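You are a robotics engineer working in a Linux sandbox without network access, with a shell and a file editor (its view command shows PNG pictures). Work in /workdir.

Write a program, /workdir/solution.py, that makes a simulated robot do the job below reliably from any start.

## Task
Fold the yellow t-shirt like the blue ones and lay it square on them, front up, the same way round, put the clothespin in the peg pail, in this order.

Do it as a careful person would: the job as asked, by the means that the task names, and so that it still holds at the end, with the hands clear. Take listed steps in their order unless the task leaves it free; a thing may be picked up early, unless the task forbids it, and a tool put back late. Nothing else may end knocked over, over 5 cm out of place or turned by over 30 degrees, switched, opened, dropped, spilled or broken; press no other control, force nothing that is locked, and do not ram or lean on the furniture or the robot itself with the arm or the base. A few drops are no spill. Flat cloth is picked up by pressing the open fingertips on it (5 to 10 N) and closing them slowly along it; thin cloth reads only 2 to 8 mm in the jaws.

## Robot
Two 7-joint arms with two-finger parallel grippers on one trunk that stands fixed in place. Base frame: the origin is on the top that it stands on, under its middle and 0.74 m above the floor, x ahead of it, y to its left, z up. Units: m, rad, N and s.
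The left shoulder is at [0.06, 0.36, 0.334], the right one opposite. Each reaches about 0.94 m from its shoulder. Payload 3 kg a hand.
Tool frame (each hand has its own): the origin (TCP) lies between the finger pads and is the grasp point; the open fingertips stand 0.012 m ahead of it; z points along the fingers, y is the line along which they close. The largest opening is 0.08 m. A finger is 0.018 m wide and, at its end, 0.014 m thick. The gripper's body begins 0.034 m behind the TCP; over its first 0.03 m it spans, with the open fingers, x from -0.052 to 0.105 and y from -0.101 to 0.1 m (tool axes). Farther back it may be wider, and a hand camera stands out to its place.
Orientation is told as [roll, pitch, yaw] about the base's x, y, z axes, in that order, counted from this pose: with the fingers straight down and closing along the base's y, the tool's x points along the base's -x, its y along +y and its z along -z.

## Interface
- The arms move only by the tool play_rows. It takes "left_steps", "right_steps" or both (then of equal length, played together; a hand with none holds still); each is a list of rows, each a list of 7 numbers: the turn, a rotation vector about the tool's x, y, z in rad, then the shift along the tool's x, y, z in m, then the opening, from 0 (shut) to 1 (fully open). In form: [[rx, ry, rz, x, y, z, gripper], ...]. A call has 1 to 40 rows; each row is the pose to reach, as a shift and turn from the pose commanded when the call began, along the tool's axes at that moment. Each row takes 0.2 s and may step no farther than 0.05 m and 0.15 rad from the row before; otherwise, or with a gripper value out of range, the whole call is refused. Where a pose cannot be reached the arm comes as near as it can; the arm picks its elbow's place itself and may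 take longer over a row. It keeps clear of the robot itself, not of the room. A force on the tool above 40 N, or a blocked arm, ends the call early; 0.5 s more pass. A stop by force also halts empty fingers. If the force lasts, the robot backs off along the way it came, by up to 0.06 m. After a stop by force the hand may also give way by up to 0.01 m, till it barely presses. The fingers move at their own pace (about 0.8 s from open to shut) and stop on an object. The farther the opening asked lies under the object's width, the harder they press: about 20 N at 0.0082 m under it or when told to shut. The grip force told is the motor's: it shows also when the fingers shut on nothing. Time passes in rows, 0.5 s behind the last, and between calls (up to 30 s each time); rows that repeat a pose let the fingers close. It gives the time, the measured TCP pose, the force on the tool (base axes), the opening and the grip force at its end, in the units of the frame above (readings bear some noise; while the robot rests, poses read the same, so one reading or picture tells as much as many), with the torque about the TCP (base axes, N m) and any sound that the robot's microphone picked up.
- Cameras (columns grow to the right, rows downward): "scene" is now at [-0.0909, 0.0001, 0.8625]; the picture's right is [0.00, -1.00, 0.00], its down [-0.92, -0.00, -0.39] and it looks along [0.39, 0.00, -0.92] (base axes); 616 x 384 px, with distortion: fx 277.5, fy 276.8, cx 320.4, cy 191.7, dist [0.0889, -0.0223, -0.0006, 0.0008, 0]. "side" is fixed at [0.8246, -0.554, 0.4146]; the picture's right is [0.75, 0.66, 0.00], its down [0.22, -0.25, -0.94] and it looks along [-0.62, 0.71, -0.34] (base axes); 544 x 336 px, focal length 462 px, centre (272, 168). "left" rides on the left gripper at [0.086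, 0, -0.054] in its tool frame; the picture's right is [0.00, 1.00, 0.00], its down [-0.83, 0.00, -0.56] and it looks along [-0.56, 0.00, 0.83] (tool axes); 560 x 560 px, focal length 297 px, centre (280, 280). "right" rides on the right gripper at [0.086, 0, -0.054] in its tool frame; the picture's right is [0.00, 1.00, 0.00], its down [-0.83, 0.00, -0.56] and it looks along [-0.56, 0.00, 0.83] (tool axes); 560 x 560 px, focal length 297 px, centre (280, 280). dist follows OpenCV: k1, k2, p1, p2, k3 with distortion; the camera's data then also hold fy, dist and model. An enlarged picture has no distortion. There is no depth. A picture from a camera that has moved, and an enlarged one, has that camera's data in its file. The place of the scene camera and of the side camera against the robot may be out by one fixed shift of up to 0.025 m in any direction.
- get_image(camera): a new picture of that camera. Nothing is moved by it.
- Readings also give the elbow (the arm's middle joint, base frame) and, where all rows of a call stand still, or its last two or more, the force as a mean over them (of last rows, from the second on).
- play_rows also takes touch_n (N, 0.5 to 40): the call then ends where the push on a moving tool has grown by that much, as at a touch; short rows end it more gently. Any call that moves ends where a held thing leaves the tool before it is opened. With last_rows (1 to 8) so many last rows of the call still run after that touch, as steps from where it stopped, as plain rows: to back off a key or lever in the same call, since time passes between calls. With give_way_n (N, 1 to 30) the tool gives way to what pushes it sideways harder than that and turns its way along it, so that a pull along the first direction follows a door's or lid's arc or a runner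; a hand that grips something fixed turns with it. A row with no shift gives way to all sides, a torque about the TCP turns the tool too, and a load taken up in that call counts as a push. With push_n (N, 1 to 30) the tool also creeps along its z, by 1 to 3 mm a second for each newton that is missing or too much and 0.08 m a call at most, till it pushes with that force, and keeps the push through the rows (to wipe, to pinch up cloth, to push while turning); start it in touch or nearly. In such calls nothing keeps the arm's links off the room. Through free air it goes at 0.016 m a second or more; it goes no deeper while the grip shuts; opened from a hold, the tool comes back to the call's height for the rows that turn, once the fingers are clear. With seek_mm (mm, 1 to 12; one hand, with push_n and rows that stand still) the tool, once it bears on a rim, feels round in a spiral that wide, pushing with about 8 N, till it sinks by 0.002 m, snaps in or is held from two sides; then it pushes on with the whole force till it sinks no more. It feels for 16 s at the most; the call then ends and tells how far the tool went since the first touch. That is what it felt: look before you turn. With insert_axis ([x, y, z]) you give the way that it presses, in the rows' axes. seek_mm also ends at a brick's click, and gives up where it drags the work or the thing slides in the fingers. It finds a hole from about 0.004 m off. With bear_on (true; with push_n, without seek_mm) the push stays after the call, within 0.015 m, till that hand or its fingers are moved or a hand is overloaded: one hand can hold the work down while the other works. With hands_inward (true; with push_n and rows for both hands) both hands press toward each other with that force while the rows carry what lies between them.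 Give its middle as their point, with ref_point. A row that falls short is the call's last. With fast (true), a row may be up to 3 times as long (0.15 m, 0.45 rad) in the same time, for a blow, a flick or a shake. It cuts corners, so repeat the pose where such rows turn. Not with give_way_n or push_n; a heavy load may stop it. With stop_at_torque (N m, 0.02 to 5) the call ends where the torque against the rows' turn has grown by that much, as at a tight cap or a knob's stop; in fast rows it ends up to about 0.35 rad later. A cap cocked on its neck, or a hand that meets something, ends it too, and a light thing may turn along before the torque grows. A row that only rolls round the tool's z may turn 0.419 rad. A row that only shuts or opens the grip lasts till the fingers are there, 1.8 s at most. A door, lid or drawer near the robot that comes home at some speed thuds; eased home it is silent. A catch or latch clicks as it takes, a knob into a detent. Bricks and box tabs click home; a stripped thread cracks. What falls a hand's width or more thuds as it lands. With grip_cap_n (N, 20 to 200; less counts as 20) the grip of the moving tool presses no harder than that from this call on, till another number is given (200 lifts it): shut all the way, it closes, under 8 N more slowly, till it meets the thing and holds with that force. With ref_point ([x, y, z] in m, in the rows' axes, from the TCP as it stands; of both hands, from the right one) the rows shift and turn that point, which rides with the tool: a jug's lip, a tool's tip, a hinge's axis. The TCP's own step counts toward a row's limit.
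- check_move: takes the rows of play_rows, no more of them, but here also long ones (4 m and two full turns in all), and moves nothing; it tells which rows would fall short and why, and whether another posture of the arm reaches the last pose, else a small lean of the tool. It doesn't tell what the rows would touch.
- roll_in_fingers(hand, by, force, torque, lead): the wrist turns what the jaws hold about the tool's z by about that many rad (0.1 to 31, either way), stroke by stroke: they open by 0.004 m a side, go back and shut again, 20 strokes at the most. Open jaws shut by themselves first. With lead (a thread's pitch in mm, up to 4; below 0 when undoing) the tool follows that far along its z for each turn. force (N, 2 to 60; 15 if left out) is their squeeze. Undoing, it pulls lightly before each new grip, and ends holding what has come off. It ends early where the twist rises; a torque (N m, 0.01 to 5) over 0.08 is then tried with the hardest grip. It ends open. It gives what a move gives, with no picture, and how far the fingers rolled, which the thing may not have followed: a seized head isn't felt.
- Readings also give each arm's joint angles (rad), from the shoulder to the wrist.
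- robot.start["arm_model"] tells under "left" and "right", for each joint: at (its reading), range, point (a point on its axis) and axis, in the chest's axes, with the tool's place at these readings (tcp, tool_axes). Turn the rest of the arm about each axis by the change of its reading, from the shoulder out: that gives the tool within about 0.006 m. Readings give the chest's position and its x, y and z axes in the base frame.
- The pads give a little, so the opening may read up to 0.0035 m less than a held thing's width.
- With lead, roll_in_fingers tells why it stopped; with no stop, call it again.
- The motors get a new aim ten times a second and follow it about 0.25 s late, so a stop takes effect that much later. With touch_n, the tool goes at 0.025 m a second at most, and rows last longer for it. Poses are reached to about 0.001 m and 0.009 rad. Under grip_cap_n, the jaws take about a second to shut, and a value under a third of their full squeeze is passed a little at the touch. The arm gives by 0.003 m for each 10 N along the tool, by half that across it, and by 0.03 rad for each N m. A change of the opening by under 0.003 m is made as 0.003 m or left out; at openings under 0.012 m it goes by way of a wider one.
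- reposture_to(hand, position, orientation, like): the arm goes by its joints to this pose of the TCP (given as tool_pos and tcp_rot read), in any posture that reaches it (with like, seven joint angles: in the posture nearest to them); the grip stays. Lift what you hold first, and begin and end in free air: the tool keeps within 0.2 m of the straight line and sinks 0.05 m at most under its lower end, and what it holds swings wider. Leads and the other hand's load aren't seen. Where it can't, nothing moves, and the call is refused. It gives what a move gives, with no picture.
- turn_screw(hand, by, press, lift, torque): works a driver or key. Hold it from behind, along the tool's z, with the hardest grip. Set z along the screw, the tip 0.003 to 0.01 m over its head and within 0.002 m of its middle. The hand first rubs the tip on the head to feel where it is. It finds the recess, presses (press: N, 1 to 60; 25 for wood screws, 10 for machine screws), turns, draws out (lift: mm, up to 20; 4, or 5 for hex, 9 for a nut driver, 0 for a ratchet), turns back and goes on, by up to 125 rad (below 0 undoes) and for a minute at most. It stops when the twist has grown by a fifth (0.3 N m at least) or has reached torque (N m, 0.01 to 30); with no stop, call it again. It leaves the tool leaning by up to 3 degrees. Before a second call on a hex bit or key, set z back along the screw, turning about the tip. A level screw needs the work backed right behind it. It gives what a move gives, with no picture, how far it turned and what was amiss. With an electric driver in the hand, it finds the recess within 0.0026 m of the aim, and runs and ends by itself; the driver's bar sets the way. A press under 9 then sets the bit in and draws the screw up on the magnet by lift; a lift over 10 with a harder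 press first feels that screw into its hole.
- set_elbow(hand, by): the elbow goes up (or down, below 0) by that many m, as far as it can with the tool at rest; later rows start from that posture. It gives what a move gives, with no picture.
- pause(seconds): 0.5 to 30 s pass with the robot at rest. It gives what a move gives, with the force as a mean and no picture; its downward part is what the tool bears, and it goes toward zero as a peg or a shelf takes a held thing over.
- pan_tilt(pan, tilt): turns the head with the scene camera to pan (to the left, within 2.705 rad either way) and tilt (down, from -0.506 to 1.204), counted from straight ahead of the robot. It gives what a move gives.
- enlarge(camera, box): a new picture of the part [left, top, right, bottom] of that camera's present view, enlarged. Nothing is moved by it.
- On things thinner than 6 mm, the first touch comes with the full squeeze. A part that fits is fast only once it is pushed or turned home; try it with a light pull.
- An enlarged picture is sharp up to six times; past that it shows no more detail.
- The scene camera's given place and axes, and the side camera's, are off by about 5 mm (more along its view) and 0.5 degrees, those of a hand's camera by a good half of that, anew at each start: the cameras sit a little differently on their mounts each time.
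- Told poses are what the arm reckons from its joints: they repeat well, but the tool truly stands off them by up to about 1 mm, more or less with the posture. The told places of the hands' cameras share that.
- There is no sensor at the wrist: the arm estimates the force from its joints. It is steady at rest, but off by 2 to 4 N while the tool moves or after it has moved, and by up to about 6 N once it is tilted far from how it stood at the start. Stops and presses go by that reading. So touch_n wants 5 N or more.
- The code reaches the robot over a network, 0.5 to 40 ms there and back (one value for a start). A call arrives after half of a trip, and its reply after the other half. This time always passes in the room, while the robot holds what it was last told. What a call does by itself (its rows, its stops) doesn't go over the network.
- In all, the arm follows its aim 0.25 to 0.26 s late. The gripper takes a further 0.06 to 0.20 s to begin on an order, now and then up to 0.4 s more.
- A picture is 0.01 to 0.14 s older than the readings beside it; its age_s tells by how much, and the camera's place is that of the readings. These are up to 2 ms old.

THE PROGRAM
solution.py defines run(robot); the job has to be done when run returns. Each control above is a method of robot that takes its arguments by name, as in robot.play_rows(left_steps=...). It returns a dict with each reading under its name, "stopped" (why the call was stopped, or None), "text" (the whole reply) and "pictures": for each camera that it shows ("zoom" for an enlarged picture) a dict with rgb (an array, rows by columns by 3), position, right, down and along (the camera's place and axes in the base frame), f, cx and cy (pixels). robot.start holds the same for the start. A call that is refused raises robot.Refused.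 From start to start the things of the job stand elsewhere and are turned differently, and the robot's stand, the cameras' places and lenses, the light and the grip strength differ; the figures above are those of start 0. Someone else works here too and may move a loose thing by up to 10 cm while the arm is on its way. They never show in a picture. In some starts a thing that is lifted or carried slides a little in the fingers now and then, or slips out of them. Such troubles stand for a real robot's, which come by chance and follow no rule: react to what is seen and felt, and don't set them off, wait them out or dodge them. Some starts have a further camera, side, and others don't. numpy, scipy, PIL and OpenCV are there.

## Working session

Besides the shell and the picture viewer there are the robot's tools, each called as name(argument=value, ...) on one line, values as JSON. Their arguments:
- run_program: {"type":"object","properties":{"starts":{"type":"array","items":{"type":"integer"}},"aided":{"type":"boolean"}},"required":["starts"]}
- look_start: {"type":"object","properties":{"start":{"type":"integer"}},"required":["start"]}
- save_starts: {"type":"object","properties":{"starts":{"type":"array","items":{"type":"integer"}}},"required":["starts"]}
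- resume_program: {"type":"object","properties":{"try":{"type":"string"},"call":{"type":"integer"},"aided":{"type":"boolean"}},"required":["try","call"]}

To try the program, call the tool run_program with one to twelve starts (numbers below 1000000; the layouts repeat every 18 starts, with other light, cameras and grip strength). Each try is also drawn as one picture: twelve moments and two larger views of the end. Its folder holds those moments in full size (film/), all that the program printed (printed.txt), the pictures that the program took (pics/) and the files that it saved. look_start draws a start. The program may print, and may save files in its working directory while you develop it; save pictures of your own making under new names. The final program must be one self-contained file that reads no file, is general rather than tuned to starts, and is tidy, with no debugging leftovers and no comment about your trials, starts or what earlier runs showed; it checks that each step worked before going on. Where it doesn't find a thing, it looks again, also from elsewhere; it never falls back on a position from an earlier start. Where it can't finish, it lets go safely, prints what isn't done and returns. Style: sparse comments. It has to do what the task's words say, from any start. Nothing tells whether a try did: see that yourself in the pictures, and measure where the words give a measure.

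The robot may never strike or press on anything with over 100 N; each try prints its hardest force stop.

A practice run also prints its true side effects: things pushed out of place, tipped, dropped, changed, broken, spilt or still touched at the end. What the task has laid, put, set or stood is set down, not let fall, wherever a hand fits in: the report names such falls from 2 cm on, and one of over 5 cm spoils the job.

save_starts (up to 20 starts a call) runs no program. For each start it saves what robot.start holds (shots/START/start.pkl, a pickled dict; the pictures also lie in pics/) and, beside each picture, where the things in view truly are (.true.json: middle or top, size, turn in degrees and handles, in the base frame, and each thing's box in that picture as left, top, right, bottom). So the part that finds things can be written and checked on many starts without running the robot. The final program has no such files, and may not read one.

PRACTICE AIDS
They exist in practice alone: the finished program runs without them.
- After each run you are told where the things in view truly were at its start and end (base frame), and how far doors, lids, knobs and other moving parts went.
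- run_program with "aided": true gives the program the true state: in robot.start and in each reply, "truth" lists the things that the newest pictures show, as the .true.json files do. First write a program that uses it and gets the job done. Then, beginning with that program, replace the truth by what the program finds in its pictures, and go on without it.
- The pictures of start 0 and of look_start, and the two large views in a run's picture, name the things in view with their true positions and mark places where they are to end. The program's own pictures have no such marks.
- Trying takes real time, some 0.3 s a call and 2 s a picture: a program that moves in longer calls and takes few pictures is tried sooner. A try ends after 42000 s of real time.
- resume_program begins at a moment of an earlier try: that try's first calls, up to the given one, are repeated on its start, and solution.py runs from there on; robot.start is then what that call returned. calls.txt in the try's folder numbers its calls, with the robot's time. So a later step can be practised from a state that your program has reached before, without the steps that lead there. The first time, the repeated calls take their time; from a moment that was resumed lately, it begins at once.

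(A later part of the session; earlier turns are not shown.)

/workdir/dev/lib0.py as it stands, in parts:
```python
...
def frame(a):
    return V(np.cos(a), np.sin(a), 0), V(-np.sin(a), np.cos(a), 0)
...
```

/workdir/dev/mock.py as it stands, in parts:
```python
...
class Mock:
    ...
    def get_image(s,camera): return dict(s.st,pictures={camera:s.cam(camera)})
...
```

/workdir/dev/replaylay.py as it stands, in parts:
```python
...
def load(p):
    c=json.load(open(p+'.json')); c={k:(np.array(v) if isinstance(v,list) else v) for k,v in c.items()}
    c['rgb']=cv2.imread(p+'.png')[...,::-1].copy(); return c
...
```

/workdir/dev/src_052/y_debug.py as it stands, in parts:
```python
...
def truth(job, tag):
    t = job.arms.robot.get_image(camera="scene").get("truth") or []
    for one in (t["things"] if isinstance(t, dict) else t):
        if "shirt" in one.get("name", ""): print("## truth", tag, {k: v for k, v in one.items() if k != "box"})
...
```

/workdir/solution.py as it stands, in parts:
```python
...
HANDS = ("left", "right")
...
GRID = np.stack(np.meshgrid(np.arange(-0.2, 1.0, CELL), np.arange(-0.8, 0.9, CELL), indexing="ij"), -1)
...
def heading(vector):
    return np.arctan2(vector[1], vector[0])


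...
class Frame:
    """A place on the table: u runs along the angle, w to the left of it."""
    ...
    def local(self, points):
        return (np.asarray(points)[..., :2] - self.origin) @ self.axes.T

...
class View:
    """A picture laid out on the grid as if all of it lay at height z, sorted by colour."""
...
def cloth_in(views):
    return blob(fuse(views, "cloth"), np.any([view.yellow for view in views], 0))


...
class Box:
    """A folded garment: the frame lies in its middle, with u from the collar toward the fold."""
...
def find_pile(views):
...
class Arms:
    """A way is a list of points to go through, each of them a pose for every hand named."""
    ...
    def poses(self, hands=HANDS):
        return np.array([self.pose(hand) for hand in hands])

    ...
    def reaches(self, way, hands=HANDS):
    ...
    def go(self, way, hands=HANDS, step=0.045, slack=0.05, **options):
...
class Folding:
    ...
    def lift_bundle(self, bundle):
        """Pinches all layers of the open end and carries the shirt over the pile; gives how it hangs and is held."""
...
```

```bash
cd /workdir; sed -n 860,1297p solution.py
```

```text
        def plan(spread, lean):
            w = np.array([spread, -spread])
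            start = np.array([edge(points, 0, 1, one - 0.01, one + 0.01) for one in upper + w]) - 0.024 - deeper
            goal = np.array([edge(points, 0, -1, one - 0.01, one + 0.01) for one in lower + w]) + COLLAR_LANDS + deeper
            way = [side_by_side(frame, start, upper + w, 0.022, lean, 0.1, 0.032 + deeper)]
            for turn in np.linspace(0, np.pi, 11)[1:]:
                share = (1 - np.cos(turn)) / 2
                z = 0.018 + 0.3 * (start - goal).mean() * np.sin(turn) + 0.012 * share
                u, middle = start + share * (goal - start), upper + share * (lower - upper)
                way.append(side_by_side(frame, u, middle + w, z, lean, 0.1 * (1 - share)))
            return way[:4] + [within_reach(poses, 0) for poses in way[4:-1]] + way[-1:],

        self.approach(plan(*STANCES[1])[0][0])
        way, = self.first_reached(plan(*stance) for stance in STANCES)
        self.take(way[0], mask, 0.005)
        arms.go(way[1:], step=0.035)
        self.release(-frame.axes[0], OPEN_COLLAR + smoothing(0.02))
        self.bundle = frame.moved(ends[1] + self.length / 4, 0)

    def laying(self, bundle, hang, spread, lean, turn=0.0, skew=0.0, nearer=0.0, short=0.0):
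        """The way from above the pile's far end to its collar end; the last three spare the right arm some reach."""
        back = bundle.length / 2 - hang
        pile = self.room.pile.frame.moved(*LAY_AHEAD).moved(back, 0, turn).moved(-back, 0)
        pile = Frame(pile.origin - nearer * unit(heading(from_foot("right", pile.origin))), pile.angle)
        w = np.array([spread, -spread])
        drop = hang * np.cos(skew) + (bundle.width / 2 + w) * np.sin(skew)
        way = []
        for out, up in ((1, 1.25), (1, 1), (0.79, 0.87), (0.42, 0.55), (0.1, 0.22), (0, 0)):
            u = back + short * (1 - out) + out * drop * np.cos(skew)
            z = PILE_TOP + 0.014 + np.maximum(up * drop, 0.014)
            poses = side_by_side(pile, u, w - out * drop * np.sin(skew), z, lean)
            poses[:, 5] -= out * skew
            way.append([leaned(hand, pose, (-0.85, -lean), (-0.5, 0.5)) for hand, pose in zip(HANDS, poses)])
        return np.array(way)

    def find_bundle(self):
        views = self.arms.look(self.bundle.origin, self.bundle.angle + np.pi / 2, 0.01)
        bundle, pile = Box(cloth_in(views), self.bundle.angle), self.room.pile
        self.bundle = bundle.frame
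        if abs(bundle.length - pile.length) > 0.05 or abs(bundle.width - pile.width) > 0.04:
            raise Failed("the folded shirt isn't of the blue ones' size")
        return bundle

    def check_layers(self, frame, outer, spread, lean):
        """Looks under the peeled-up end, and puts it back if the lower layers aren't lifted with it."""
        arms, local, behind = self.arms, frame.local(GRID), 0.0
        for view, sign in zip(arms.views(0.004), (1, -1)):
            zone = (np.abs(local[..., 0] - outer - 0.02) < 0.05) & (np.abs(sign * local[..., 1] - 0.015) < 0.095)
            behind += area(zone & view.yellow)
        if behind > 0.0008:
            self.misses += 1
            arms.go([side_by_side(frame, outer + PLEAT + ahead, (spread, -spread), z, lean)
                     for ahead, z in ((0.015, 0.065), (0, 0.028))], step=0.03)
            self.release(-frame.axes[0], OPEN_BUNDLE + smoothing(0.03))
            raise Failed("the lower layers stayed behind")

    def lift_bundle(self, bundle):
        """Pinches all layers of the open end and carries the shirt over the pile; gives how it hangs and is held."""
        arms, frame, heights = self.arms, bundle.frame, self.room.heights()
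        outer = np.mean([edge(bundle.points, 0, -1, w - 0.008, w + 0.008) for w in (-0.07, 0.07)]) - 0.003
        hang = bundle.length / 2 - outer - PLEAT + 0.015
        stages = ((0.055, 0.07, 0.7), (0.1, 0.11, 1),
                  (PLEAT + 0.6 * hang, 0.015 + hang, 1), (PLEAT + 0.75 * hang, 0.29, 0.7))

        def plan(stance, tilt):
            spread, lean = stance
            way = [side_by_side(frame, outer + PLEAT / 2, (spread, -spread), 0.028, lean, -0.12, PLEAT)]
            # A hand next to the pile leans less, which keeps its camera above it, and the other one more.
            cramped = np.array([lowest(pose, heights, BODY) > 0.04 for pose in way[0]], float)
            way[0][:, 4] = np.maximum(way[0][:, 4] + 0.12 * (cramped - cramped[::-1]), -STANCES[-1][1])
            way += [within_reach(side_by_side(frame, outer + ahead, (spread, -spread), z, lean, share * tilt), 0)
                    for ahead, z, share in stages]
            return way + swing(way[-1], within_reach(self.laying(bundle, hang, *stance)[0])), stance

        # A wider stance spares the right arm some reach at a far pile.
        far = overreach("right", self.laying(bundle, hang, *STANCES[0])[1:, 1]).max() > 0.018
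        stances = STANCES[2:] if far else STANCES
        self.approach(plan(stances[0], 0)[0][0])
        way, stance = self.first_reached(plan(*one) for one in itertools.product(stances, LIFT_TILTS))
        self.take(way[0], bundle.mask, 0.01, force=9, drift=frame.axes[0])
        way, = self.first_reached([plan(stance, tilt)[0][1:]] for tilt in LIFT_TILTS)
        arms.go(way[:2], step=0.03)
        self.check_layers(frame, outer, *stance)
        arms.go(way[2:4], step=0.035)
        arms.go(way[4:], step=0.04)
        return hang, *stance

    def way_down(self, bundle, held, turn):
        """The plainest way of laying that the arms can follow."""
        tries = sorted(itertools.product((0, 0.1, 0.2, 0.3), (0, 0.004, 0.008, 0.012, 0.016), (0, 0.008, 0.016)),
                       key=lambda one: one[0] + np.hypot(22 * one[1], 15 * one[2]))
        ways = [self.laying(bundle, *held, turn, *one) for one in tries]
        beyond = np.array([overreach("right", way[1:, 1]).max() for way in ways])
        ways = [way for way, far in zip(ways, beyond) if far < beyond.min() + 0.003][:3]
        return self.first_reached([[within_reach(way[0], 0), *way[1:]]] for way in ways)[0]

    def askew(self, bundle, way):
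        """The turn that the half-laid shirt will have on the pile at the way's end."""
        pile, middles, weights = self.room.pile, [], []
        local, far = pile.frame.local(GRID), pile.length / 2 - 0.04
        views = self.arms.views(PILE_TOP + 0.004)
        for view, sign in zip(views, (1, -1)):
            with suppress(Failed):
                side = edge(local[blob(view.cloth & (np.abs(local) < 0.14).all(-1))], 1, sign, far - 0.02, far + 0.02)
                sight = view.camera["position"] - pile.frame.at(far, side, PILE_TOP)
                middles.append(side - sign * bundle.width / 2)
                weights.append(sight[2] ** 2 / (sight @ sight))
        if not middles:
            return 0.0
        hands, skew = pile.frame.local(way[-1]).mean(0), wrap(way[-1][0, 5] - way[1][0, 5])
        # Laid on the skew, the shirt swings on a little as the hands straighten.
        turn = (np.average(middles, weights=weights) - hands[1]) / (far - hands[0]) + 0.28 * skew
        return turn if abs(turn) < 0.3 else 0.0

    def lay_on_pile(self):
        """Lays the folded shirt on the pile, the fold first."""
        arms, room = self.arms, self.room
        views = arms.look(room.pile.frame.origin, room.pile.frame.angle + np.pi / 2, PILE_TOP)
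        if area(cloth_in(views) & room.pile.mask) > 0.6 * area(room.pile.mask):
            return  # set down there when a move was cut short
        room.pile = room.seek(find_pile, PILE_TOP - 0.004, [view.camera for view in views])
        arms.home()
        bundle = self.find_bundle()
        held = self.lift_bundle(bundle)
        views = arms.views(PILE_TOP - 0.004)
        if stray_area(room.pile.mask, views, "blue") > 0.00035:
            room.pile = find_pile(views)
        turn = 0.0
        for tries_left in (2, 1, 0):
            way = self.way_down(bundle, held, turn)
            arms.go(way[:4], step=0.025)
            error = self.askew(bundle, way)
            if abs(error) < 0.03 + 0.01 * (2 - tries_left) or not tries_left:
                break
            arms.go(way[2::-1], step=0.03)
            turn -= 0.8 * error
        arms.go(way[4:], step=0.025)
        self.release(-room.pile.frame.axes[0], OPEN_BUNDLE + smoothing(0.03))

    def check_pile(self):
        """Notes whether the shirt lies front up with its corners over the pile's."""
        pile = self.room.pile
        views = self.arms.look(pile.frame.origin, pile.frame.angle + np.pi / 2, PILE_TOP + 0.012)
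        laid = Box(cloth_in(views), pile.frame.angle)
        off = np.abs((laid.corners - pile.corners) @ pile.frame.axes.T).max()
        self.square = off < 0.025 and max(area(view.red & laid.mask) for view in views) > 0.001


# The clothespin

# A grip is the jaws' turn against the pin, their pitch, and their place along and beside the pin.
GRIPS = np.linspace(-1, 1, 11), (-0.35, -0.18, 0, 0.3, 0.6, 0.75), (-0.024, 0, 0.024), (-0.02, -0.01, 0, 0.01, 0.02)
GRIP_COSTS = 1, 0.3, 10, 20
# A release is the hand's yaw, pitch and roll, and its shift toward the open table.
RELEASES = np.arange(12) * np.pi / 6, (-0.2, 0, 0.2, 0.4, 0.6), (-0.2, 0, 0.2), (0, 0.012)


def comfort(hand, *points):
    """How well the worst of the points lies within this arm's range."""
    radii = np.array([np.linalg.norm(from_foot(hand, point)) for point in points])
    return np.minimum(radii - 0.2, 0.84 - radii).min()


def twist(hand, pose):
    """How far the hand is turned from having its camera toward its own foot."""
    return (pose[5] - heading(from_foot(hand, pose))) * (1 if hand == "left" else -1)


def likely(hand, pose):
    """Whether the pose is near enough to the arm's range to be worth asking about."""
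    return abs(overreach(hand, pose)) < 0.015 and twist(hand, pose) < 1.75


def from_robot(pose):
    """The distance of the gripper's body from the robot's feet."""
    return lookup(FROM_ROBOT, pose[:3] + BODY @ axes_of(pose).T).min()


def toward_open(point, distance):
    return np.append(distance * unit(heading(np.array([0.55, 0.0]) - point[:2])), 0)


def entry(hand, pose):
    """A pose high up on the open side of the given one."""
    return within_reach([shifted(pose, toward_open(pose, 0.18) + (0.22 - pose[2]) * UP)], 0.33, [hand])[0]


def grasp_pose(hand, pin, turn, pitch, along=0.0, aside=0.0):
    """Jaws that stand askew or aside open wider, and bring the pin in line as they close."""
    opening = 0.034 + 0.03 * abs(np.sin(turn)) + 1.6 * abs(aside)
    z = 0.0015 + 0.012 * np.cos(pitch) + 0.009 * abs(np.sin(pitch))
    return pose_at(hand, pin.moved(along, 0, turn).at(0, aside, z), pin.angle + turn, pitch, opening)


def grasp_way(hand, pin, *grip):
    """Entry, hover, near and grasp."""
    grasp = grasp_pose(hand, pin, *grip)
    back = -axes_of(grasp)[:, 2]
    hover = within_reach([shifted(grasp, 0.06 * back)], 0, [hand])[0]
    return np.array([entry(hand, grasp), hover, shifted(grasp, 0.016 * back), grasp])


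def shortlist(rated):
    return [choice for cost, choice in sorted(rated, key=lambda one: one[0])[:250]]


class Tidying:
    def __init__(self, arms, room):
        self.arms, self.room = arms, room
        self.blocked = {hand: [] for hand in HANDS}  # grasps on the way to which the arm was stopped
        self.beyond = {hand: np.zeros(GRID.shape[:2], bool) for hand in HANDS}  # where the pail was out of reach
        self.empty = np.zeros(GRID.shape[:2], bool)  # where a closer look found no pin

    def pin_places(self):
        room = self.room
        return room.on_table(0.01) & (distance_from(room.pail) > PAIL_RADIUS - 0.015) & ~room.pile.mask

    def search(self):
        """Looks from one place after another till the pail and a convincing pin have shown; gives the likeliest pin."""
        room, seen, pin = self.room, [], None
        for count, cameras in enumerate(room.stations()):
            seen += cameras
            # In few pictures a finger can pass for the pail, so at first it is sought only about where it stood.
            around = count > 1 or room.pail is not None and distance_from(room.pail) < 0.15
            pail = find_pail(seen, room.on_table(0) & around)
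            if pail is not None:
                room.pail = pail
                doubt, pin = best_of((misfit + camera["position"][2] + 2 * lookup(self.empty, frame.origin), frame)
                                     for camera in seen for misfit, frame in find_pins(camera, self.pin_places()))
                if doubt < 1.7:
                    break
        if pail is None:
            raise Failed("the pail is nowhere to be seen")
        return pin

    def make_room(self, hand, far=0.0):
        """Parks the other arm straight ahead; the left one up to far to its side, but short of the wall."""
        if hand == "left":
            self.arms.park("right", 0.0)
        else:
            free = [bearing for bearing in np.linspace(0, far, 12)
                    if self.room.table.local(SHOULDER["left"][:2] + 0.5 * unit(bearing))[0] > 0.15 - TABLE_DEPTH]
            self.arms.park("left", max(free, default=0.0))

    def clear(self, hand, way, heights):
        dense = self.arms.filled(way, [hand], 0.02)[:, 0]
        return all(pose[2] >= lowest_hand(pose, heights) for pose in dense) and self.arms.reaches(way, [hand])

    def choose_grasp(self, hand, pin):
        """The plainest grip that keeps the hand clear of everything."""
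        heights, rated = self.room.heights(), []
        for flip, turn, *rest in itertools.product((0, np.pi), *GRIPS):
            grasp = grasp_pose(hand, pin, turn + flip, *rest)
            if (grasp[6] < JAWS and likely(hand, grasp) and from_robot(grasp) > -0.02
                    and grasp[2] >= lowest_hand(grasp, heights)):
                cost = np.abs([turn, *rest]) @ GRIP_COSTS + 0.12 * abs(twist(hand, grasp))
                cost += 40 * abs(overreach(hand, grasp)) + 4 * abs(overreach(hand, grasp, 0.33))
                cost -= 8 * min(from_robot(grasp), 0.07)
                cost += 2 * sum(np.abs(grasp - other)[3:6].max() < 0.6 for other in self.blocked[hand])
                rated.append((cost, (turn + flip, *rest)))
        for grip in shortlist(rated):
            if self.clear(hand, grasp_way(hand, pin, *grip), heights):
                return grip
        return None

    def look_closer(self, hand, pin, way):
        """Goes to the way's hovering pose and gives the pin as seen from there."""
        arms = self.arms
        try:
            arms.go(way[:2], [hand])
        except Failed:
            self.blocked[hand].append(way[-1])
            raise
        _, seen = best_of((misfit + 10 * np.linalg.norm(frame.origin - pin.origin), frame)
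                          for misfit, frame in find_pins(arms.picture(hand), self.pin_places()))
        if seen is None:
            self.empty |= distance_from(pin.origin) < 0.03
            arms.go(way[:1], [hand])
            raise Failed("the clothespin is no longer where it was")
        return Frame(seen.origin, pin.angle + wrap(2 * (seen.angle - pin.angle)) / 2)

    def pick(self, hand, pin, grip):
        """Takes the pin; gives its two ends in tool axes, and the pitch at which it lies level."""
        arms = self.arms
        for _ in range(4):
            way = grasp_way(hand, pin, *grip)
            before, pin = pin, self.look_closer(hand, pin, way)
            near = np.linalg.norm(pin.origin - before.origin) < 0.025
            if near and self.clear(hand, grasp_way(hand, pin, *grip)[1:], self.room.heights()):
                break
            arms.go(way[:1], [hand])
            grip = self.choose_grasp(hand, pin)
            if grip is None:
                raise Failed("the clothespin is out of this hand's reach")
        else:
            raise Failed("the clothespin doesn't stay put")
        way = grasp_way(hand, pin, *grip)
        grasp = way[-1]
        arms.go(way[1:3], [hand], step=0.03, slack=0.008)
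        arms.go([grasp], [hand], step=0.005, slack=0.005, touch_n=15)
        arms.go([shifted(grasp, 0, opening) for opening in (0.02, 0)], [hand])
        arms.go(shifted(way[2::-1], 0, 0), [hand], step=0.03)
        if not arms.holds(hand, PIN_WIDTH):
            raise Failed("the fingers missed the clothespin")
        along = -grip[2] * np.sign(np.cos(grip[0])) + np.array([-0.5, 0.5]) * PIN_LENGTH
        return np.array([np.append(one * unit(grasp[5]), 0.005 - grasp[2]) for one in along]) @ axes_of(grasp), grip[1]

    def way_into_pail(self, hand, ends):
        """Entry, hover and the pose that brings the pin closest to the pail's bottom."""
        heights, rated = self.room.heights(), []
        # The pail narrows downward; the fingers keep farther from its wall than the pin has to.
        narrow, wide = (np.clip((distance_from(self.room.pail) - radius) / 0.16, 0.012, PAIL_TOP + 0.004)
                        for radius in (0.036, 0.044))
        for yaw, pitch, roll, aside in itertools.product(*RELEASES):
            pose = pose_at(hand, np.append(self.room.pail, 0), yaw, pitch, 0, roll)
            pin = ends @ axes_of(pose).T
            pose[:2] += toward_open(pose, aside)[:2] - 0.7 * pin[:, :2].mean(0)
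            pose[2] = max(lowest(pose, heights, BODY) + 0.001, lowest(pose, narrow, FINGERS), lowest(pose, wide, ends))
            hover = shifted(pose, (PAIL_TOP + 0.018 - pose[2] - min(pin[:, 2].min(), -0.012)) * UP)
            if likely(hand, pose) and likely(hand, hover) and pose[2] + pin[:, 2].mean() < 0.058:
                cost = pose[2] + pin[:, 2].mean() + 0.3 * aside + 0.002 * abs(twist(hand, pose))
                cost -= 0.1 * min(from_robot(pose), 0.12)
                rated.append((cost, np.array([entry(hand, pose), hover, pose])))
        for way in shortlist(rated):
            if self.arms.reaches(way, [hand]):
                return way
        self.beyond[hand] |= distance_from(self.room.pail) < 0.03
        raise Failed("this hand doesn't reach the pail")

    def over_pail(self, hand, ends):
        """Brings the hand over the pail, wherever that stands now, and gives the way into it."""
        arms, room = self.arms, self.room
        for _ in range(4):
            way = self.way_into_pail(hand, ends)
            arms.go(way[:2], [hand], step=0.035)
            cameras, around = [arms.picture(hand)], distance_from(room.pail) < 0.14
            pail = find_pail(cameras, around)
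            if pail is not None and np.linalg.norm(pail - room.pail) < 0.025:
                nearby = shifted(way, np.append(pail - room.pail, 0))
                if arms.reaches(nearby[1:], [hand]):
                    room.pail = pail
                    return nearby
            if pail is None:
                arms.go([within_reach([shifted(way[1], 0.15 * UP)], 0.3, [hand])], [hand], slack=0.1)
                cameras.append(arms.picture(hand))
            arms.go(way[:1], [hand])
            if pail is None:
                pail = find_pail(cameras + [room.scene()] + [arms.picture(one) for one in HANDS], around)
                if pail is None:
                    raise Failed("the pail is no longer where it was")
                if np.linalg.norm(pail - room.pail) < 0.008:
                    return way
            room.pail = pail
        raise Failed("the pail doesn't stay put")

    def check_pail(self, hand, way):
        self.arms.go(shifted(way[1:2], 0, 0.028), [hand], step=0.025)
        inside = pin_in_pail(self.arms.picture(hand), self.room.pail)
        self.arms.go(shifted(way[:1], 0, 0.028), [hand])
        if not inside:
            raise Failed("the clothespin doesn't show in the pail")

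    def deliver(self, hand, ends):
        arms = self.arms
        way = self.over_pail(hand, ends)
        arms.go([way[1]], [hand], step=0.02, slack=0.008)
        arms.go([way[2]], [hand], step=0.005, slack=0.008, touch_n=12)
        arms.go([shifted(way[2], 0, 0.028)] * 2, [hand])
        self.check_pail(hand, way)

    def set_down(self, hand, pitch):
        """Lays the pin on the open table, for another try."""
        arms, spot = self.arms, self.room.open_spot
        sideways = (pitch < 0) * (-1.5 if hand == "left" else 1.5)
        way = shifted(grasp_way(hand, Frame(spot, heading(from_foot(hand, spot))), sideways, pitch), 0.002 * UP, 0)
        now = arms.pose(hand)
        arms.go([shifted(now, max(0.16 - now[2], 0) * UP), entry(hand, now), *way[:3]], [hand], slack=0.1)
        arms.go([way[3]], [hand], step=0.005, touch_n=10)
        arms.go(shifted(way[[3, 3, 2, 1]], 0, 0.03), [hand])

    def carry(self, hand, pin, grip):
        ends, pitch = self.pick(hand, pin, grip)
        try:
            if self.arms.wound_up():
                self.arms.home()
            self.make_room(hand)
            self.deliver(hand, ends)
        except Failed:
            if self.arms.holds(hand, PIN_WIDTH):
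                self.arms.home()
                self.make_room(hand)
                self.set_down(hand, pitch)
            raise

    def put_away(self):
        pin = self.search()
        pail = self.room.pail
        if pin is None:
            hand = max(HANDS, key=lambda one: comfort(one, pail))
            self.arms.home()
            self.make_room(hand)
            return self.check_pail(hand, self.over_pail(hand, np.zeros((2, 3))))
        hands = sorted(HANDS, key=lambda one: (lookup(self.beyond[one], pail), -comfort(one, pin.origin, pail)))
        # From afar the pin may seem a little deeper in a corner than it is; the closer look tells.
        for doubt, far, hand in itertools.product((0, 0.02), (1.1, 0.0), hands):
            self.arms.home()
            self.make_room(hand, far)
            guess = Frame(pin.origin + toward_open(pin.origin, doubt)[:2], pin.angle)
            grip = self.choose_grasp(hand, guess)
            if grip is not None:
                return self.carry(hand, guess, grip)
        raise Failed("neither hand reaches the clothespin")


def attempt(step, room, tries):
    """Makes the step, clearing the hands after each failure; tells whether it worked."""
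    for _ in range(tries):
        try:
            step()
            return True
        except room.arms.errors as error:
            print(f"{step.__name__.replace('_', ' ')}: {error}")
            room.withdraw()
    return False


def run(robot):
    arms = Arms(robot)
    room = Room(arms)
    folding, tidying = Folding(arms, room), Tidying(arms, room)
    if not all(attempt(step, room, 4) for step in (folding.turn_over, folding.fold_side, folding.fold_half)):
        return print("not done: folding the shirt, laying it on the pile, putting the clothespin in the pail")
    if not all(attempt(step, room, 4) for step in (folding.lay_on_pile, folding.check_pile)):
        return print("not done: laying the shirt on the pile, putting the clothespin in the pail")
    print("done: the shirt lies square on the pile" if folding.square else "not done: squaring the shirt on the pile")
    if not attempt(tidying.put_away, room, 8):
        return print("not done: putting the clothespin in the pail")
    print("done: the clothespin is in the pail")
```

```bash
cd /workdir; cat dev/probe_hang.py; ls runs | tail -30; ls runs/052_start221; sed -n 60,90p runs/052_start221/calls.txt | cut -c1-260
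```

```text
def things(state):
    t = state["truth"]
    return {o["name"]: o for o in (t["things"] if isinstance(t, dict) else t)}


def run(robot):
    arms = Arms(robot)
    arms.opening = dict.fromkeys(HANDS, 0.0)
    start = arms.poses()
    spread = np.linalg.norm(start[0, :2] - start[1, :2]) / 2
    lean = 0.34 if spread > 0.075 else 0.28
    spread = 0.078 if spread > 0.075 else 0.07
    frame = Frame(start[:, :2].mean(0), heading(start[0] - start[1]) - np.pi / 2)
    hang, outer = 0.178, -PLEAT
    print("start", start.round(3).tolist(), [robot.start[h + "_opening"] for h in HANDS])
    stages = ((0.055, 0.07, 0.7), (0.1, 0.11, 1), (0.125, 0.145, 1), (0.145, 0.17, 1), (PLEAT + 0.6 * hang, 0.015 + hang, 1), (0.175, 0.24, 0.85), (PLEAT + 0.75 * hang, 0.29, 0.7), (PLEAT + 0.75 * hang, 0.29, 0))
    tiles = []
    for ahead, z, share in stages:
        arms.go([within_reach(side_by_side(frame, outer + ahead, (spread, -spread), z, lean, share * -0.4), 0)], step=0.035)
        replies = [robot.get_image(camera=h) for h in HANDS]
        shirt = next(o for n, o in things(replies[0]).items() if "yellow" in n or "tee" in n)
        mid = arms.poses()[:, :3].mean(0)
        c = np.array(shirt["own_corners"])[:2]
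        print(z, "open", [arms.state[h + "_opening"] for h in HANDS], "hem", [np.r_[frame.local(p) - frame.local(mid), p[2] - mid[2]].round(3).tolist() for p in c])
        tiles.append(np.vstack([cv2.resize(r["pictures"][h]["rgb"][..., ::-1], (225, 225)) for r, h in zip(replies, HANDS)]))
    cv2.imwrite("stages.png", np.hstack(tiles))
048_start180
048_start181
048_start183
048_start186
048_start187
048_start190
048_start191
048_start194
048_start197
048_start199
048_start209
048_start212
049_start181
050_start181
051_start157
051_start181
052_start216
052_start217
052_start218
052_start219
052_start220
052_start221
052_start222
052_start223
052_start224
052_start225
052_start226
052_start227
053_start221
054_start226
calls.txt
film
film.png
pics
printed.txt
solution.py
60 114.7 s check_move
61 120.0 s play_rows
62 120.0 s get_image
63 120.2 s get_image
64 120.7 s check_move
65 122.5 s play_rows
66 122.6 s check_move
67 124.3 s play_rows
68 124.3 s get_image
69 124.5 s get_image
70 126.0 s play_rows
71 128.1 s play_rows
72 128.2 s check_move
73 129.5 s play_rows
74 129.5 s get_image
75 129.7 s get_image
76 131.7 s play_rows
77 135.2 s play_rows
78 135.2 s get_image
79 135.3 s get_image
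80 137.4 s check_move
81 139.7 s play_rows
82 139.7 s get_image
83 139.9 s get_image
84 142.1 s play_rows
85 143.7 s check_move
86 146.4 s play_rows
87 146.4 s get_image
88 146.6 s get_image
89 149.0 s play_rows
90 150.7 s check_move
```

```bash
cd /workdir; cat dev/verify.py; cat dev/src/y_debug.py; cat dev/final.py; cat dev/mk.sh; nproc; free -g
```

```text
from moved import *
import re,sys,cam as C
run=sys.argv[1]; rows=[]
def rect(c,f,z,R=0.145,N=420):
    s=np.linspace(-R,R,N); P=f.origin+s[:,None,None]*f.axes[0]+s[None,:,None]*f.axes[1]
    im=cv2.remap(c['rgb'],project(c,np.dstack([P,np.full(P.shape[:2],z)])),None,cv2.INTER_CUBIC)[...,::-1].copy()
    im=np.clip(255*(im/255.)**0.7,0,255).astype(np.uint8)
    k=lambda v:int(round((v+R)/(2*R)*(N-1)))
    cv2.rectangle(im,(k(-0.0945),k(-0.1145)),(k(0.0945),k(0.1145)),(0,0,255),1); return im
for s in sys.argv[2:]:
    d=f'../runs/{run}_start{s}'; b=C.truth(int(s)%18).get('pile')
    f=Frame(b['centre'],np.radians(b['yaw']-90))
    P=[p[:-4] for p in sorted(glob.glob(d+'/pics/*.png')) if '000_' not in p]
    k=next(i for i,p in enumerate(P) if 'scene' in p and int(p.split('/')[-1][:3])>50)
    laid=[load(p) for p in P[k-2:k]]
    box=Box(cloth_in([View(c,0.054) for c in laid]),f.angle); off=f.local(box.frame.origin)
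    print(s,'size diff %+.3f %+.3f'%(box.length-0.229,box.width-0.189),'edges collar %+.3f fold %+.3f sides %+.3f %+.3f'%(box.length/2-off[0]-0.1145,box.length/2+off[0]-0.1145,box.width/2+off[1]-0.0945,box.width/2-off[1]-0.0945),'turn %+.1f'%np.degrees(wrap(box.frame.angle-f.angle)),'out %.3f'%(np.abs(f.local(GRID[box.mask]))-[0.1145,0.0945]).max())
    im=np.hstack([rect(c,f,0.056,N=300) for c in laid]); cv2.putText(im,s,(5,22),0,0.8,(0,255,255),2); rows.append(im)
rows+=[rows[0]*0]*(-len(rows)%3)
cv2.imwrite('../pics/sheet.png',np.vstack([np.hstack(rows[i:i+3]) for i in range(0,len(rows),3)]))

import time as _time, pickle as _pickle
_T0 = _time.time()
_N = [0]
def _fmt(v):
    if isinstance(v, (float, np.floating)): return "%.3f" % v
    if isinstance(v, np.ndarray) and v.dtype.kind == "f": return str(np.round(v, 3).tolist())
    return str(v)
def note(tag, **kw):
    print("##", tag, " ".join(f"{k}={_fmt(v)}" for k, v in kw.items()), flush=True)
def trace(arms, hands, part):
    L = arms.state
    print(f"t={L['time']} wall={_time.time()-_T0:.0f} rows={0 if part is None else len(part)} stop={L['stopped']}")
    for i, h in enumerate(hands):
        err = "" if part is None else " err %.3f/%.2f" % (np.linalg.norm(arms.pose(h)[:3] - part[-1, i, :3]), np.abs(wrap(arms.pose(h)[3:6] - part[-1, i, 3:6])).max())
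        print("   ", h[0], _fmt(arms.pose(h)[:6]), err, "F", np.round(L[h + "_contact_force"], 0).tolist(), "op", L[h + "_opening"], "q", np.round(L[h + "_joint angles"], 2).tolist(), "e", np.round(L[h + "_elbow"], 2).tolist())
    head = L["text"].split("\n")[0]
    if L["stopped"] or "short" in L["text"]: print("    TEXT", L["text"][:500].replace("\n", " | "))
def snap(job, tag):
    _N[0] += 1
    print("-- snap", _N[0], tag)
    tiles = []
    for cam in ("side", "left", "right"):
        try: im = job.arms.robot.get_image(camera=cam)["pictures"][cam]["rgb"]
        except Exception: continue
        tiles.append(cv2.resize(im, (im.shape[1] * 336 // im.shape[0], 336), interpolation=cv2.INTER_AREA))
    im = np.ascontiguousarray(np.hstack(tiles)[..., ::-1])
    cv2.putText(im, f"{_N[0]} {tag}", (5, 20), 0, 0.7, (255, 255, 255), 2)
    cv2.imwrite(f"snap_{_N[0]:02d}_{tag.replace(' ', '_')}.png", im)
def show(tag, job, mask, views, frame):
    _N[0] += 1
    print("-- show", _N[0], tag, "frame", _fmt(frame.origin), "%.1f" % np.degrees(frame.angle))
    _pickle.dump([v.camera for v in views], open(f"cams_{_N[0]:02d}_{tag}.pkl", "wb"))
    c = GRID[mask].mean(0); f = Frame(c, frame.angle); R = 0.29 if area(mask) > 0.06 else 0.16
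    s = np.linspace(-R, R, 560)
    P = f.origin + s[:, None, None] * f.axes[0] + s[None, :, None] * f.axes[1]
    z = {"pile": 0.04, "laid": 0.055, "landed": 0.046, "bundle": 0.01}.get(tag, 0.004)
    tiles = []
    for v in views:
        im = cv2.remap(v.camera["rgb"], project(v.camera, np.dstack([P, np.full(P.shape[:2], z)])), None, cv2.INTER_LINEAR)[..., ::-1].copy()
        m = lookup(mask, P).astype(np.uint8)
        cv2.drawContours(im, cv2.findContours(m, cv2.RETR_EXTERNAL, cv2.CHAIN_APPROX_NONE)[0], -1, (255, 0, 255), 1)
        def px(p): return tuple(int(x) for x in ((f.local(p) + R) / (2 * R) * 559)[::-1])
        cv2.line(im, px(frame.at(-0.3, 0)), px(frame.at(0.5, 0)), (255, 255, 255), 1)
        if tag in ("landed", "laid", "pile", "bundle"):
            cv2.polylines(im, [np.array([px(frame.at(a * 0.1145, b * 0.0945)) for a, b in [(1, 1), (1, -1), (-1, -1), (-1, 1)]])], True, (0, 0, 255))
        tiles.append(im)
    im = np.hstack(tiles)
    cv2.putText(im, f"{_N[0]} {tag}", (5, 20), 0, 0.7, (255, 255, 255), 2)
    cv2.imwrite(f"show_{_N[0]:02d}_{tag}.png", im)
def keep(tag, job, hand):
    _N[0] += 1
    _pickle.dump(dict(camera=job.arms.picture(hand), pail=job.room.pail), open(f"{tag}_{_N[0]:02d}.pkl", "wb"))
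import sys
PIN_ONLY = False
def truth(job, tag):
    t = job.arms.robot.get_image(camera="scene").get("truth") or []
    for one in (t["things"] if isinstance(t, dict) else t):
        if "shirt" in one.get("name", ""): print("## truth", tag, {k: v for k, v in one.items() if k != "box"})
VAR = {}
def setup(robot):
    if type(robot).__name__ != "Mock": sys.stdout = open("log.txt", "w", 1)
    here = np.array(robot.start.get("pictures", {}).get("scene", {}).get("position", [0]))
    VAR.update(VARIANTS[int(abs(here).sum() * 1e4 + 0.5) % len(VARIANTS)])
    globals().update(VAR)
    note("variant", var=VAR)
import glob,re
text=''.join(open(p).read() for p in sorted(glob.glob('/workdir/dev/src/[a-xz]_*.py')))
lines=[l for l in text.split('\n') if not re.match(r'\s*(note|trace|snap|show|keep|truth|setup)\(',l)]
out='\n'.join(lines)
open('/workdir/solution.py','w').write(out)
compile(out,'solution.py','exec')
print(len(lines),'lines')
for i,l in enumerate(lines,1):
    if len(l)>120: print(i,len(l),l.strip()[:60])
#!/bin/bash
cd /workdir/dev; cat src/[a-x]_*.py src/y_debug.py variants.py ${1:-src/z_run.py} > ../solution.py
2
               total        used        free      shared  buff/cache   available
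Mem:               3           0           3           0           0           3
Swap:              0           0           0
```

```bash
cd /workdir/dev; cat replaylay.py; cat moved.py; cat replayplan.py; ls ../runs/052_start221/pics | head -80; cat ../runs/053_start221/printed.txt
```

```text
import sys, json, glob, types, numpy as np, cv2, cam as C
def load(p):
    c=json.load(open(p+'.json')); c={k:(np.array(v) if isinstance(v,list) else v) for k,v in c.items()}
    c['rgb']=cv2.imread(p+'.png')[...,::-1].copy(); return c
def replay(run,s,sheet=None):
    d=f'../runs/{run}_start{s}'
    src=open(d+'/solution.py').read().replace('        ways = [way for way, far in zip','        LOG.append(tries[np.flatnonzero(beyond < beyond.min() + 0.003)[0]])\n        ways = [way for way, far in zip')
    M={'LOG':[]}; exec(compile(src,'s','exec'),M); m=types.SimpleNamespace(**M)
    P=[p[:-4] for p in sorted(glob.glob(d+'/pics/*.png')) if '000_' not in p]
    k=next(i for i,p in enumerate(P) if 'scene' in p and int(p.split('/')[-1][:3])>50)
    cams=[load(p) for p in P[:k]]
    pairs=[cams[i:i+2] for i in range(k-2,0,-2)][::-1]
    # find the pair that looks at the pile from 0.35 height with no yellow on it
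    b=C.truth(int(s)%18)['pile']; f=m.Frame(b['centre'],np.radians(b['yaw']-90))
    idx=[i for i,pr in enumerate(pairs[:-1]) if min(c['position'][2] for c in pr)>0.38 and np.linalg.norm((pr[0]['position']+pr[1]['position'])[:2]/2-f.origin)<0.17]
    j=[i for i in idx if i>=5 and i+5<len(pairs)][-1]
    if j-4 in idx and 0: pass
    pile=m.find_pile([m.View(c,m.PILE_TOP-0.004) for c in pairs[j]])
    mask=m.cloth_in([m.View(c,0.01) for c in pairs[j+1]])
    _,(a,bb),deg=cv2.minAreaRect(m.GRID[mask].astype(np.float32)); bundle=m.Box(mask,np.radians(deg if a>bb else deg+90))
    hang=bundle.length+0.003-m.PLEAT+0.015
    room=types.SimpleNamespace(pile=pile); arms=types.SimpleNamespace(reaches=lambda *a:True); job=m.Folding(arms,room)
    views=[m.View(c,m.PILE_TOP-0.004) for c in pairs[j+4]]
    refound=m.stray_area(pile.mask,views,'blue')>0.00035
    if refound: room.pile=m.find_pile(views)
    far='far = overreach' in src and m.overreach("right", job.laying(bundle, hang, *m.STANCES[0])[1:, 1]).max() > 0.018
    held=(hang,*m.STANCES[2 if far else 0]); turn=0; out=[]
    for pr in pairs[j+5:-1]:
        way=job.way_down(bundle,held,turn); arms.views=lambda z:[m.View(c,z) for c in pr]
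        e=job.askew(bundle,way if 'bundle, way):' in src else way[-1]); out.append('turn %+.1f %s err %+.1f'%(np.degrees(turn),M['LOG'][-1],np.degrees(e))); turn-=0.8*e
    box=m.Box(m.cloth_in([m.View(c,0.054) for c in pairs[-1]]),f.angle)
    print(s,int(s)%18,'bundle %.3f %.3f'%(bundle.length,bundle.width),'pile err',f.local(room.pile.frame.origin).round(3),'%+.1f'%np.degrees(m.wrap(room.pile.frame.angle-f.angle)),'refound'*int(refound),'|',' ; '.join(out),'| final',f.local(box.frame.origin).round(3),'%+.1f'%np.degrees(m.wrap(box.frame.angle-f.angle)),'size %.3f %.3f'%(box.length,box.width))
    return m,f,pairs[j:]
if __name__=='__main__':
    for spec in sys.argv[1:]:
        run,ss=spec.split(':')
        for s in ss.split(','):
            try: replay(run,s)
            except Exception as e: print(s,'fail',repr(e))
import sys, json, glob, pickle, numpy as np, cv2
M={}; exec(compile(open('/workdir/solution.py').read(),'s','exec'),M); globals().update({k:v for k,v in M.items() if not k.startswith('__')})
def load(p):
    c=json.load(open(p+'.json')); c={k:(np.array(v) if isinstance(v,list) else v) for k,v in c.items()}
    c['rgb']=cv2.imread(p+'.png')[...,::-1].copy(); return c
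def tile(run,cams,pics,z):
    mask=cloth_in([View(c,z) for c in pickle.load(open(f'../runs/{run}/{cams}.pkl','rb'))]); out=[]
    outside=clearance(mask)
    for p in pics:
        c=load(f'../runs/{run}/pics/{p}'); v=View(c,z); im=c['rgb'][...,::-1].copy()
        near=distance_from(c['position'])<0.28
        for m,col in ((v.yellow&(outside>0.014)&(outside<0.1)&near,(0,0,255)),(v.table&(outside<-0.014)&near,(255,0,0)),(np.abs(outside)<0.0025,(255,0,255))):
            px=project(c,np.column_stack([GRID[m],np.full(m.sum(),z)]))
            for q in px: cv2.circle(im,(int(q[0]),int(q[1])),1,col,-1)
        out.append(cv2.resize(im,(420,420)))
    return np.hstack(out)
if __name__=='__main__':
    a=tile('019_start0','cams_03_turned',['030_left','031_right'],0.003)
    b=tile('019_start9','cams_01_shirt',['009_left','010_right'],0.003)
    cv2.imwrite('../pics/sheet.png',np.vstack([a,b]))
import sys, glob, types, numpy as np, json, cv2
from multiprocessing import Pool
def load(p):
    c=json.load(open(p+'.json')); c={k:(np.array(v) if isinstance(v,list) else v) for k,v in c.items()}
    c['rgb']=cv2.imread(p+'.png')[...,::-1].copy(); return c
base=open('/workdir/solution.py').read().replace("best = (risk[index], Frame(spots[index], angle), side, order)","best = (risk[index], Frame(spots[index], angle), side, order); LOG[:]=np.array(margins)[:,index]")
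names=['open']+['outl%d'%i for i in range(16)]
def pm(n,tall): return [n+h+k for h in 'LR' for k in ['near','far','gap']+(['t1','t2','t3'] if tall else [])]
names+=pm('hang',0)+pm('laid',1)+pm('side',1)+pm('mid',0)+pm('collar',1)+['lowC1','lowC2']+pm('hem',1)+['lowH1','lowH2','br1','br2']
VAR={'now':('',''),'m15':("w * 0.18)) for","w * 0.18)) - 0.015 for"),'m30':("w * 0.18)) for","w * 0.18)) - 0.03 for")}
def job(a):
    run,s=a; d=f'../runs/{run}_start{s}'; P=[p[:-4] for p in sorted(glob.glob(d+'/pics/*.png')) if '000_' not in p]; out=[]
    for name,(x,y) in VAR.items():
        M={'LOG':[]}; exec(compile(base.replace(x,y) if x else base,'s','exec'),M); m=types.SimpleNamespace(**M)
        arms=types.SimpleNamespace(sweep=lambda *a:None,picture=lambda c:load(P[0]),look=lambda p,a,z:[m.View(load(q),z) for q in P[1:3]])
        room=m.Room(arms); shirt,mask,free=room.survey()
        f,side,order=m.choose_place(shirt,free,room.obstacles(),m.clearance(room.pile.mask)); L=np.array(M['LOG'])
        out.append('%s %s %s %.0f side %d order %d  '%(s,name,f.origin.round(2),np.degrees(f.angle),side,order)+' '.join('%s %.3f'%(names[i],L[i]) for i in np.argsort(L)[:7]))
    return '\n'.join(out)
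if __name__=='__main__':
    J=[(sp.split(':')[0],s) for sp in sys.argv[1:] for s in sp.split(':')[1].split(',')]
    with Pool(8) as p:
        for l in p.imap(job,J): print(l)
000_left.json
000_left.png
000_right.json
000_right.png
000_scene.json
000_scene.png
000_side.json
000_side.png
002_scene.json
002_scene.png
005_left.json
005_left.png
006_right.json
006_right.png
011_left.json
011_left.png
012_right.json
012_right.png
029_left.json
029_left.png
030_right.json
030_right.png
034_left.json
034_left.png
035_right.json
035_right.png
046_left.json
046_left.png
047_right.json
047_right.png
053_left.json
053_left.png
054_right.json
054_right.png
070_left.json
070_left.png
071_right.json
071_right.png
077_left.json
077_left.png
078_right.json
078_right.png
084_left.json
084_left.png
085_right.json
085_right.png
091_left.json
091_left.png
092_right.json
092_right.png
095_left.json
095_left.png
096_right.json
096_right.png
100_left.json
100_left.png
101_right.json
101_right.png
106_left.json
106_left.png
107_right.json
107_right.png
111_left.json
111_left.png
112_right.json
112_right.png
120_left.json
120_left.png
121_right.json
121_right.png
123_scene.json
123_scene.png
124_left.json
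124_left.png
125_right.json
125_right.png
133_right.json
133_right.png
144_right.json
144_right.png
start [[0.336, 0.07, 0.018, 0.113, -0.284, -2.183, 0.0], [0.258, -0.04, 0.019, -0.124, -0.274, 0.96, 0.0]] [0.005, 0.0065]
0.07 open [0.0048, 0.006] hem [[-0.011, -0.021, 0.006], [-0.013, 0.027, -0.012]]
0.11 open [0.0048, 0.006] hem [[-0.01, -0.021, 0.006], [-0.011, 0.026, -0.013]]
0.145 open [0.0048, 0.006] hem [[-0.01, -0.022, 0.005], [-0.011, 0.026, -0.013]]
0.17 open [0.0048, 0.006] hem [[-0.009, -0.022, 0.006], [-0.01, 0.026, -0.013]]
0.193 open [0.0048, 0.006] hem [[-0.01, -0.021, 0.006], [-0.01, 0.025, -0.013]]
0.24 open [0.0048, 0.006] hem [[-0.01, -0.022, 0.006], [-0.011, 0.026, -0.013]]
0.29 open [0.0048, 0.006] hem [[-0.009, -0.021, 0.008], [-0.013, 0.026, -0.012]]
0.29 open [0.0048, 0.006] hem [[-0.007, -0.022, 0.009], [-0.016, 0.026, -0.009]]
```

```bash
cd /workdir/dev; cat > mkswing.py <<'EOF'
import sys, glob, types, json, numpy as np, cv2, cam as C
from replaylay import load
def ways(run,s):
    d=f'../runs/{run}_start{s}'
    M={}; exec(compile(open(d+'/solution.py').read(),'s','exec'),M); m=types.SimpleNamespace(**M)
    P=[p[:-4] for p in sorted(glob.glob(d+'/pics/*.png')) if '000_' not in p]
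    k=next(i for i,p in enumerate(P) if 'scene' in p and int(p.split('/')[-1][:3])>50)
    cams=[load(p) for p in P[:k]]
    pairs=[cams[i:i+2] for i in range(k-2,0,-2)][::-1]
    b=C.truth(int(s)%18)['pile']; f=m.Frame(b['centre'],np.radians(b['yaw']-90))
    idx=[i for i,pr in enumerate(pairs[:-1]) if min(c['position'][2] for c in pr)>0.38 and np.linalg.norm((pr[0]['position']+pr[1]['position'])[:2]/2-f.origin)<0.17]
    j=[i for i in idx if i>=5 and i+5<len(pairs)][-1]
    pile=m.find_pile([m.View(c,m.PILE_TOP-0.004) for c in pairs[j]])
    mask=m.cloth_in([m.View(c,0.01) for c in pairs[j+1]])
    l,r=(c['position'] for c in pairs[j+2])
    bundle=m.Box(mask,m.heading(l-r)-np.pi/2)
    rec=[]
    arms=types.SimpleNamespace(reaches=lambda *a:True,go=lambda way,**k:rec.append(np.array(way)))
    room=types.SimpleNamespace(pile=pile,heights=lambda:np.zeros(m.GRID.shape[:2]))
    job=m.Folding(arms,room); job.approach=lambda p:None; job.take=lambda p,*a,**k:rec.append(np.array([p])); job.check_layers=lambda *a:None
    job.lift_bundle(bundle)
    def tcp(c):
        z=-0.56*0+np.array(c['along']); R=np.column_stack([c['right'],c['down'],c['along']])
        T=np.array([[0,1,0],[-0.83,0,-0.56],[-0.56,0,0.83]]).T
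        A=R@np.linalg.inv(T); return c['position']-A@[0.086,0,-0.054]
    return rec,[[tcp(c).round(3).tolist() for c in pairs[j+i]] for i in (3,4)]
if __name__=='__main__':
    rec,real=ways(*sys.argv[1:3])
    np.set_printoptions(precision=3,suppress=True,linewidth=200)
    for r in rec: print(r.reshape(len(r),14),'\n')
    print(real)
    json.dump([r.round(5).tolist() for r in rec],open(f'way_{sys.argv[2]}.json','w'))
EOF
python mkswing.py 052 221; python mkswing.py 052 226
```

```text
[[ 0.314  0.09   0.028  0.12  -0.28  -2.186  0.056  0.233 -0.025  0.028 -0.12  -0.28   0.956  0.056]] 

[[ 0.336  0.074  0.07   0.28  -0.28  -2.186  0.     0.255 -0.04   0.07  -0.28  -0.28   0.956  0.   ]
 [ 0.373  0.048  0.11   0.4   -0.28  -2.186  0.     0.292 -0.066  0.11  -0.4   -0.28   0.956  0.   ]] 

[[ 0.423  0.013  0.191  0.4   -0.28  -2.186  0.     0.342 -0.102  0.191 -0.4   -0.28   0.956  0.   ]
 [ 0.445 -0.003  0.29   0.28  -0.28  -2.186  0.     0.364 -0.117  0.29  -0.28  -0.28   0.956  0.   ]] 

[[ 0.475  0.059  0.288  0.233 -0.28  -2.118  0.     0.402 -0.061  0.288 -0.233 -0.28   1.023  0.   ]
 [ 0.505  0.12   0.285  0.187 -0.28  -2.051  0.     0.44  -0.004  0.285 -0.187 -0.28   1.09   0.   ]
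 [ 0.534  0.181  0.283  0.14  -0.28  -1.984  0.     0.478  0.053  0.283 -0.14  -0.28   1.157  0.   ]
 [ 0.564  0.242  0.281  0.093 -0.28  -1.917  0.     0.516  0.11   0.281 -0.093 -0.28   1.224  0.   ]
 [ 0.593  0.302  0.278  0.047 -0.28  -1.85   0.     0.555  0.167  0.278 -0.047 -0.28   1.292  0.   ]
 [ 0.623  0.362  0.276 -0.    -0.28  -1.783  0.     0.593  0.225  0.276  0.    -0.28   1.359  0.   ]] 

[[[0.373, 0.049, 0.11], [0.292, -0.066, 0.107]], [[0.622, 0.363, 0.276], [0.593, 0.226, 0.275]]]
[[ 0.228 -0.051  0.028  0.12  -0.34  -0.836  0.056  0.333 -0.166  0.028 -0.12  -0.34   2.306  0.056]] 

[[ 0.249 -0.033  0.07   0.28  -0.34  -0.836  0.     0.353 -0.148  0.07  -0.28  -0.34   2.306  0.   ]
 [ 0.282 -0.002  0.11   0.4   -0.34  -0.836  0.     0.386 -0.118  0.11  -0.4   -0.34   2.306  0.   ]] 

[[ 0.333  0.043  0.202  0.4   -0.34  -0.836  0.     0.437 -0.072  0.202 -0.4   -0.34   2.306  0.   ]
 [ 0.353  0.062  0.29   0.28  -0.34  -0.836  0.     0.458 -0.053  0.29  -0.28  -0.34   2.306  0.   ]] 

[[ 0.4    0.111  0.29   0.245 -0.34  -1.054  0.     0.477 -0.025  0.29  -0.245 -0.34   2.087  0.   ]
 [ 0.449  0.156  0.29   0.21  -0.34  -1.273  0.     0.495  0.006  0.29  -0.21  -0.34   1.869  0.   ]
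 [ 0.499  0.197  0.29   0.175 -0.34  -1.491  0.     0.511  0.042  0.29  -0.175 -0.34   1.65   0.   ]
 [ 0.549  0.235  0.29   0.14  -0.34  -1.71   0.     0.527  0.08   0.29  -0.14  -0.34   1.432  0.   ]
 [ 0.598  0.269  0.29   0.105 -0.34  -1.929  0.     0.544  0.123  0.29  -0.105 -0.34   1.213  0.   ]
 [ 0.646  0.3    0.29   0.07  -0.34  -2.147  0.     0.561  0.169  0.29  -0.07  -0.34   0.995  0.   ]
 [ 0.693  0.327  0.29   0.035 -0.34  -2.366  0.     0.581  0.218  0.29  -0.035 -0.34   0.776  0.   ]
 [ 0.736  0.352  0.29  -0.    -0.34  -2.584  0.     0.604  0.269  0.29   0.    -0.34   0.558  0.   ]] 

[[[0.281, -0.002, 0.109], [0.385, -0.118, 0.106]], [[0.737, 0.351, 0.292], [0.601, 0.27, 0.289]]]
```

```bash
cd /workdir/dev; cat > mkprobe.py <<'EOF'
import sys, json
s=sys.argv[1]; body=open(sys.argv[2]).read()
open('../solution.py','w').write(open('final_052.py').read()+'\n\nWAYS = [np.array(w) for w in '+open(f'way_{s}.json').read()+']\n'+body)
EOF
cat > probe_swing.py <<'EOF'

def things(state):
    t = state["truth"]
    return {o["name"]: o for o in (t["things"] if isinstance(t, dict) else t)}


def run(robot):
    arms = Arms(robot)
    arms.opening = dict.fromkeys(HANDS, 0.0)
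    tiles = []
    def look(tag):
        replies = [robot.get_image(camera=h) for h in HANDS]
        shirt = next(o for n, o in things(replies[0]).items() if "yellow" in n or "tee" in n)
        p = arms.poses(); mid = p[:, :3].mean(0); frame = Frame(mid, heading(p[0] - p[1]) - np.pi / 2)
        c = np.array(shirt["own_corners"])
        print(tag, "t", arms.state["time"], "open", [arms.state[h + "_opening"] for h in HANDS], "corners", [np.r_[frame.local(p), p[2] - mid[2]].round(3).tolist() for p in c], arms.state["text"][:200].replace("\n", " | "))
        tiles.append(np.vstack([cv2.resize(r["pictures"][h]["rgb"][..., ::-1], (320, 320)) for r, h in zip(replies, HANDS)]))
    arms.reaches(list(np.concatenate(WAYS[1:])))
    arms.go(WAYS[1], step=0.03); look("peel")
    arms.go(WAYS[2], step=0.035)
    arms.go(WAYS[3], step=0.04); look("swung")
    robot.pause(seconds=1); look("later")
    cv2.imwrite("stages.png", np.hstack(tiles))
EOF
python mkprobe.py 221 probe_swing.py
```

```text
(no output)
```

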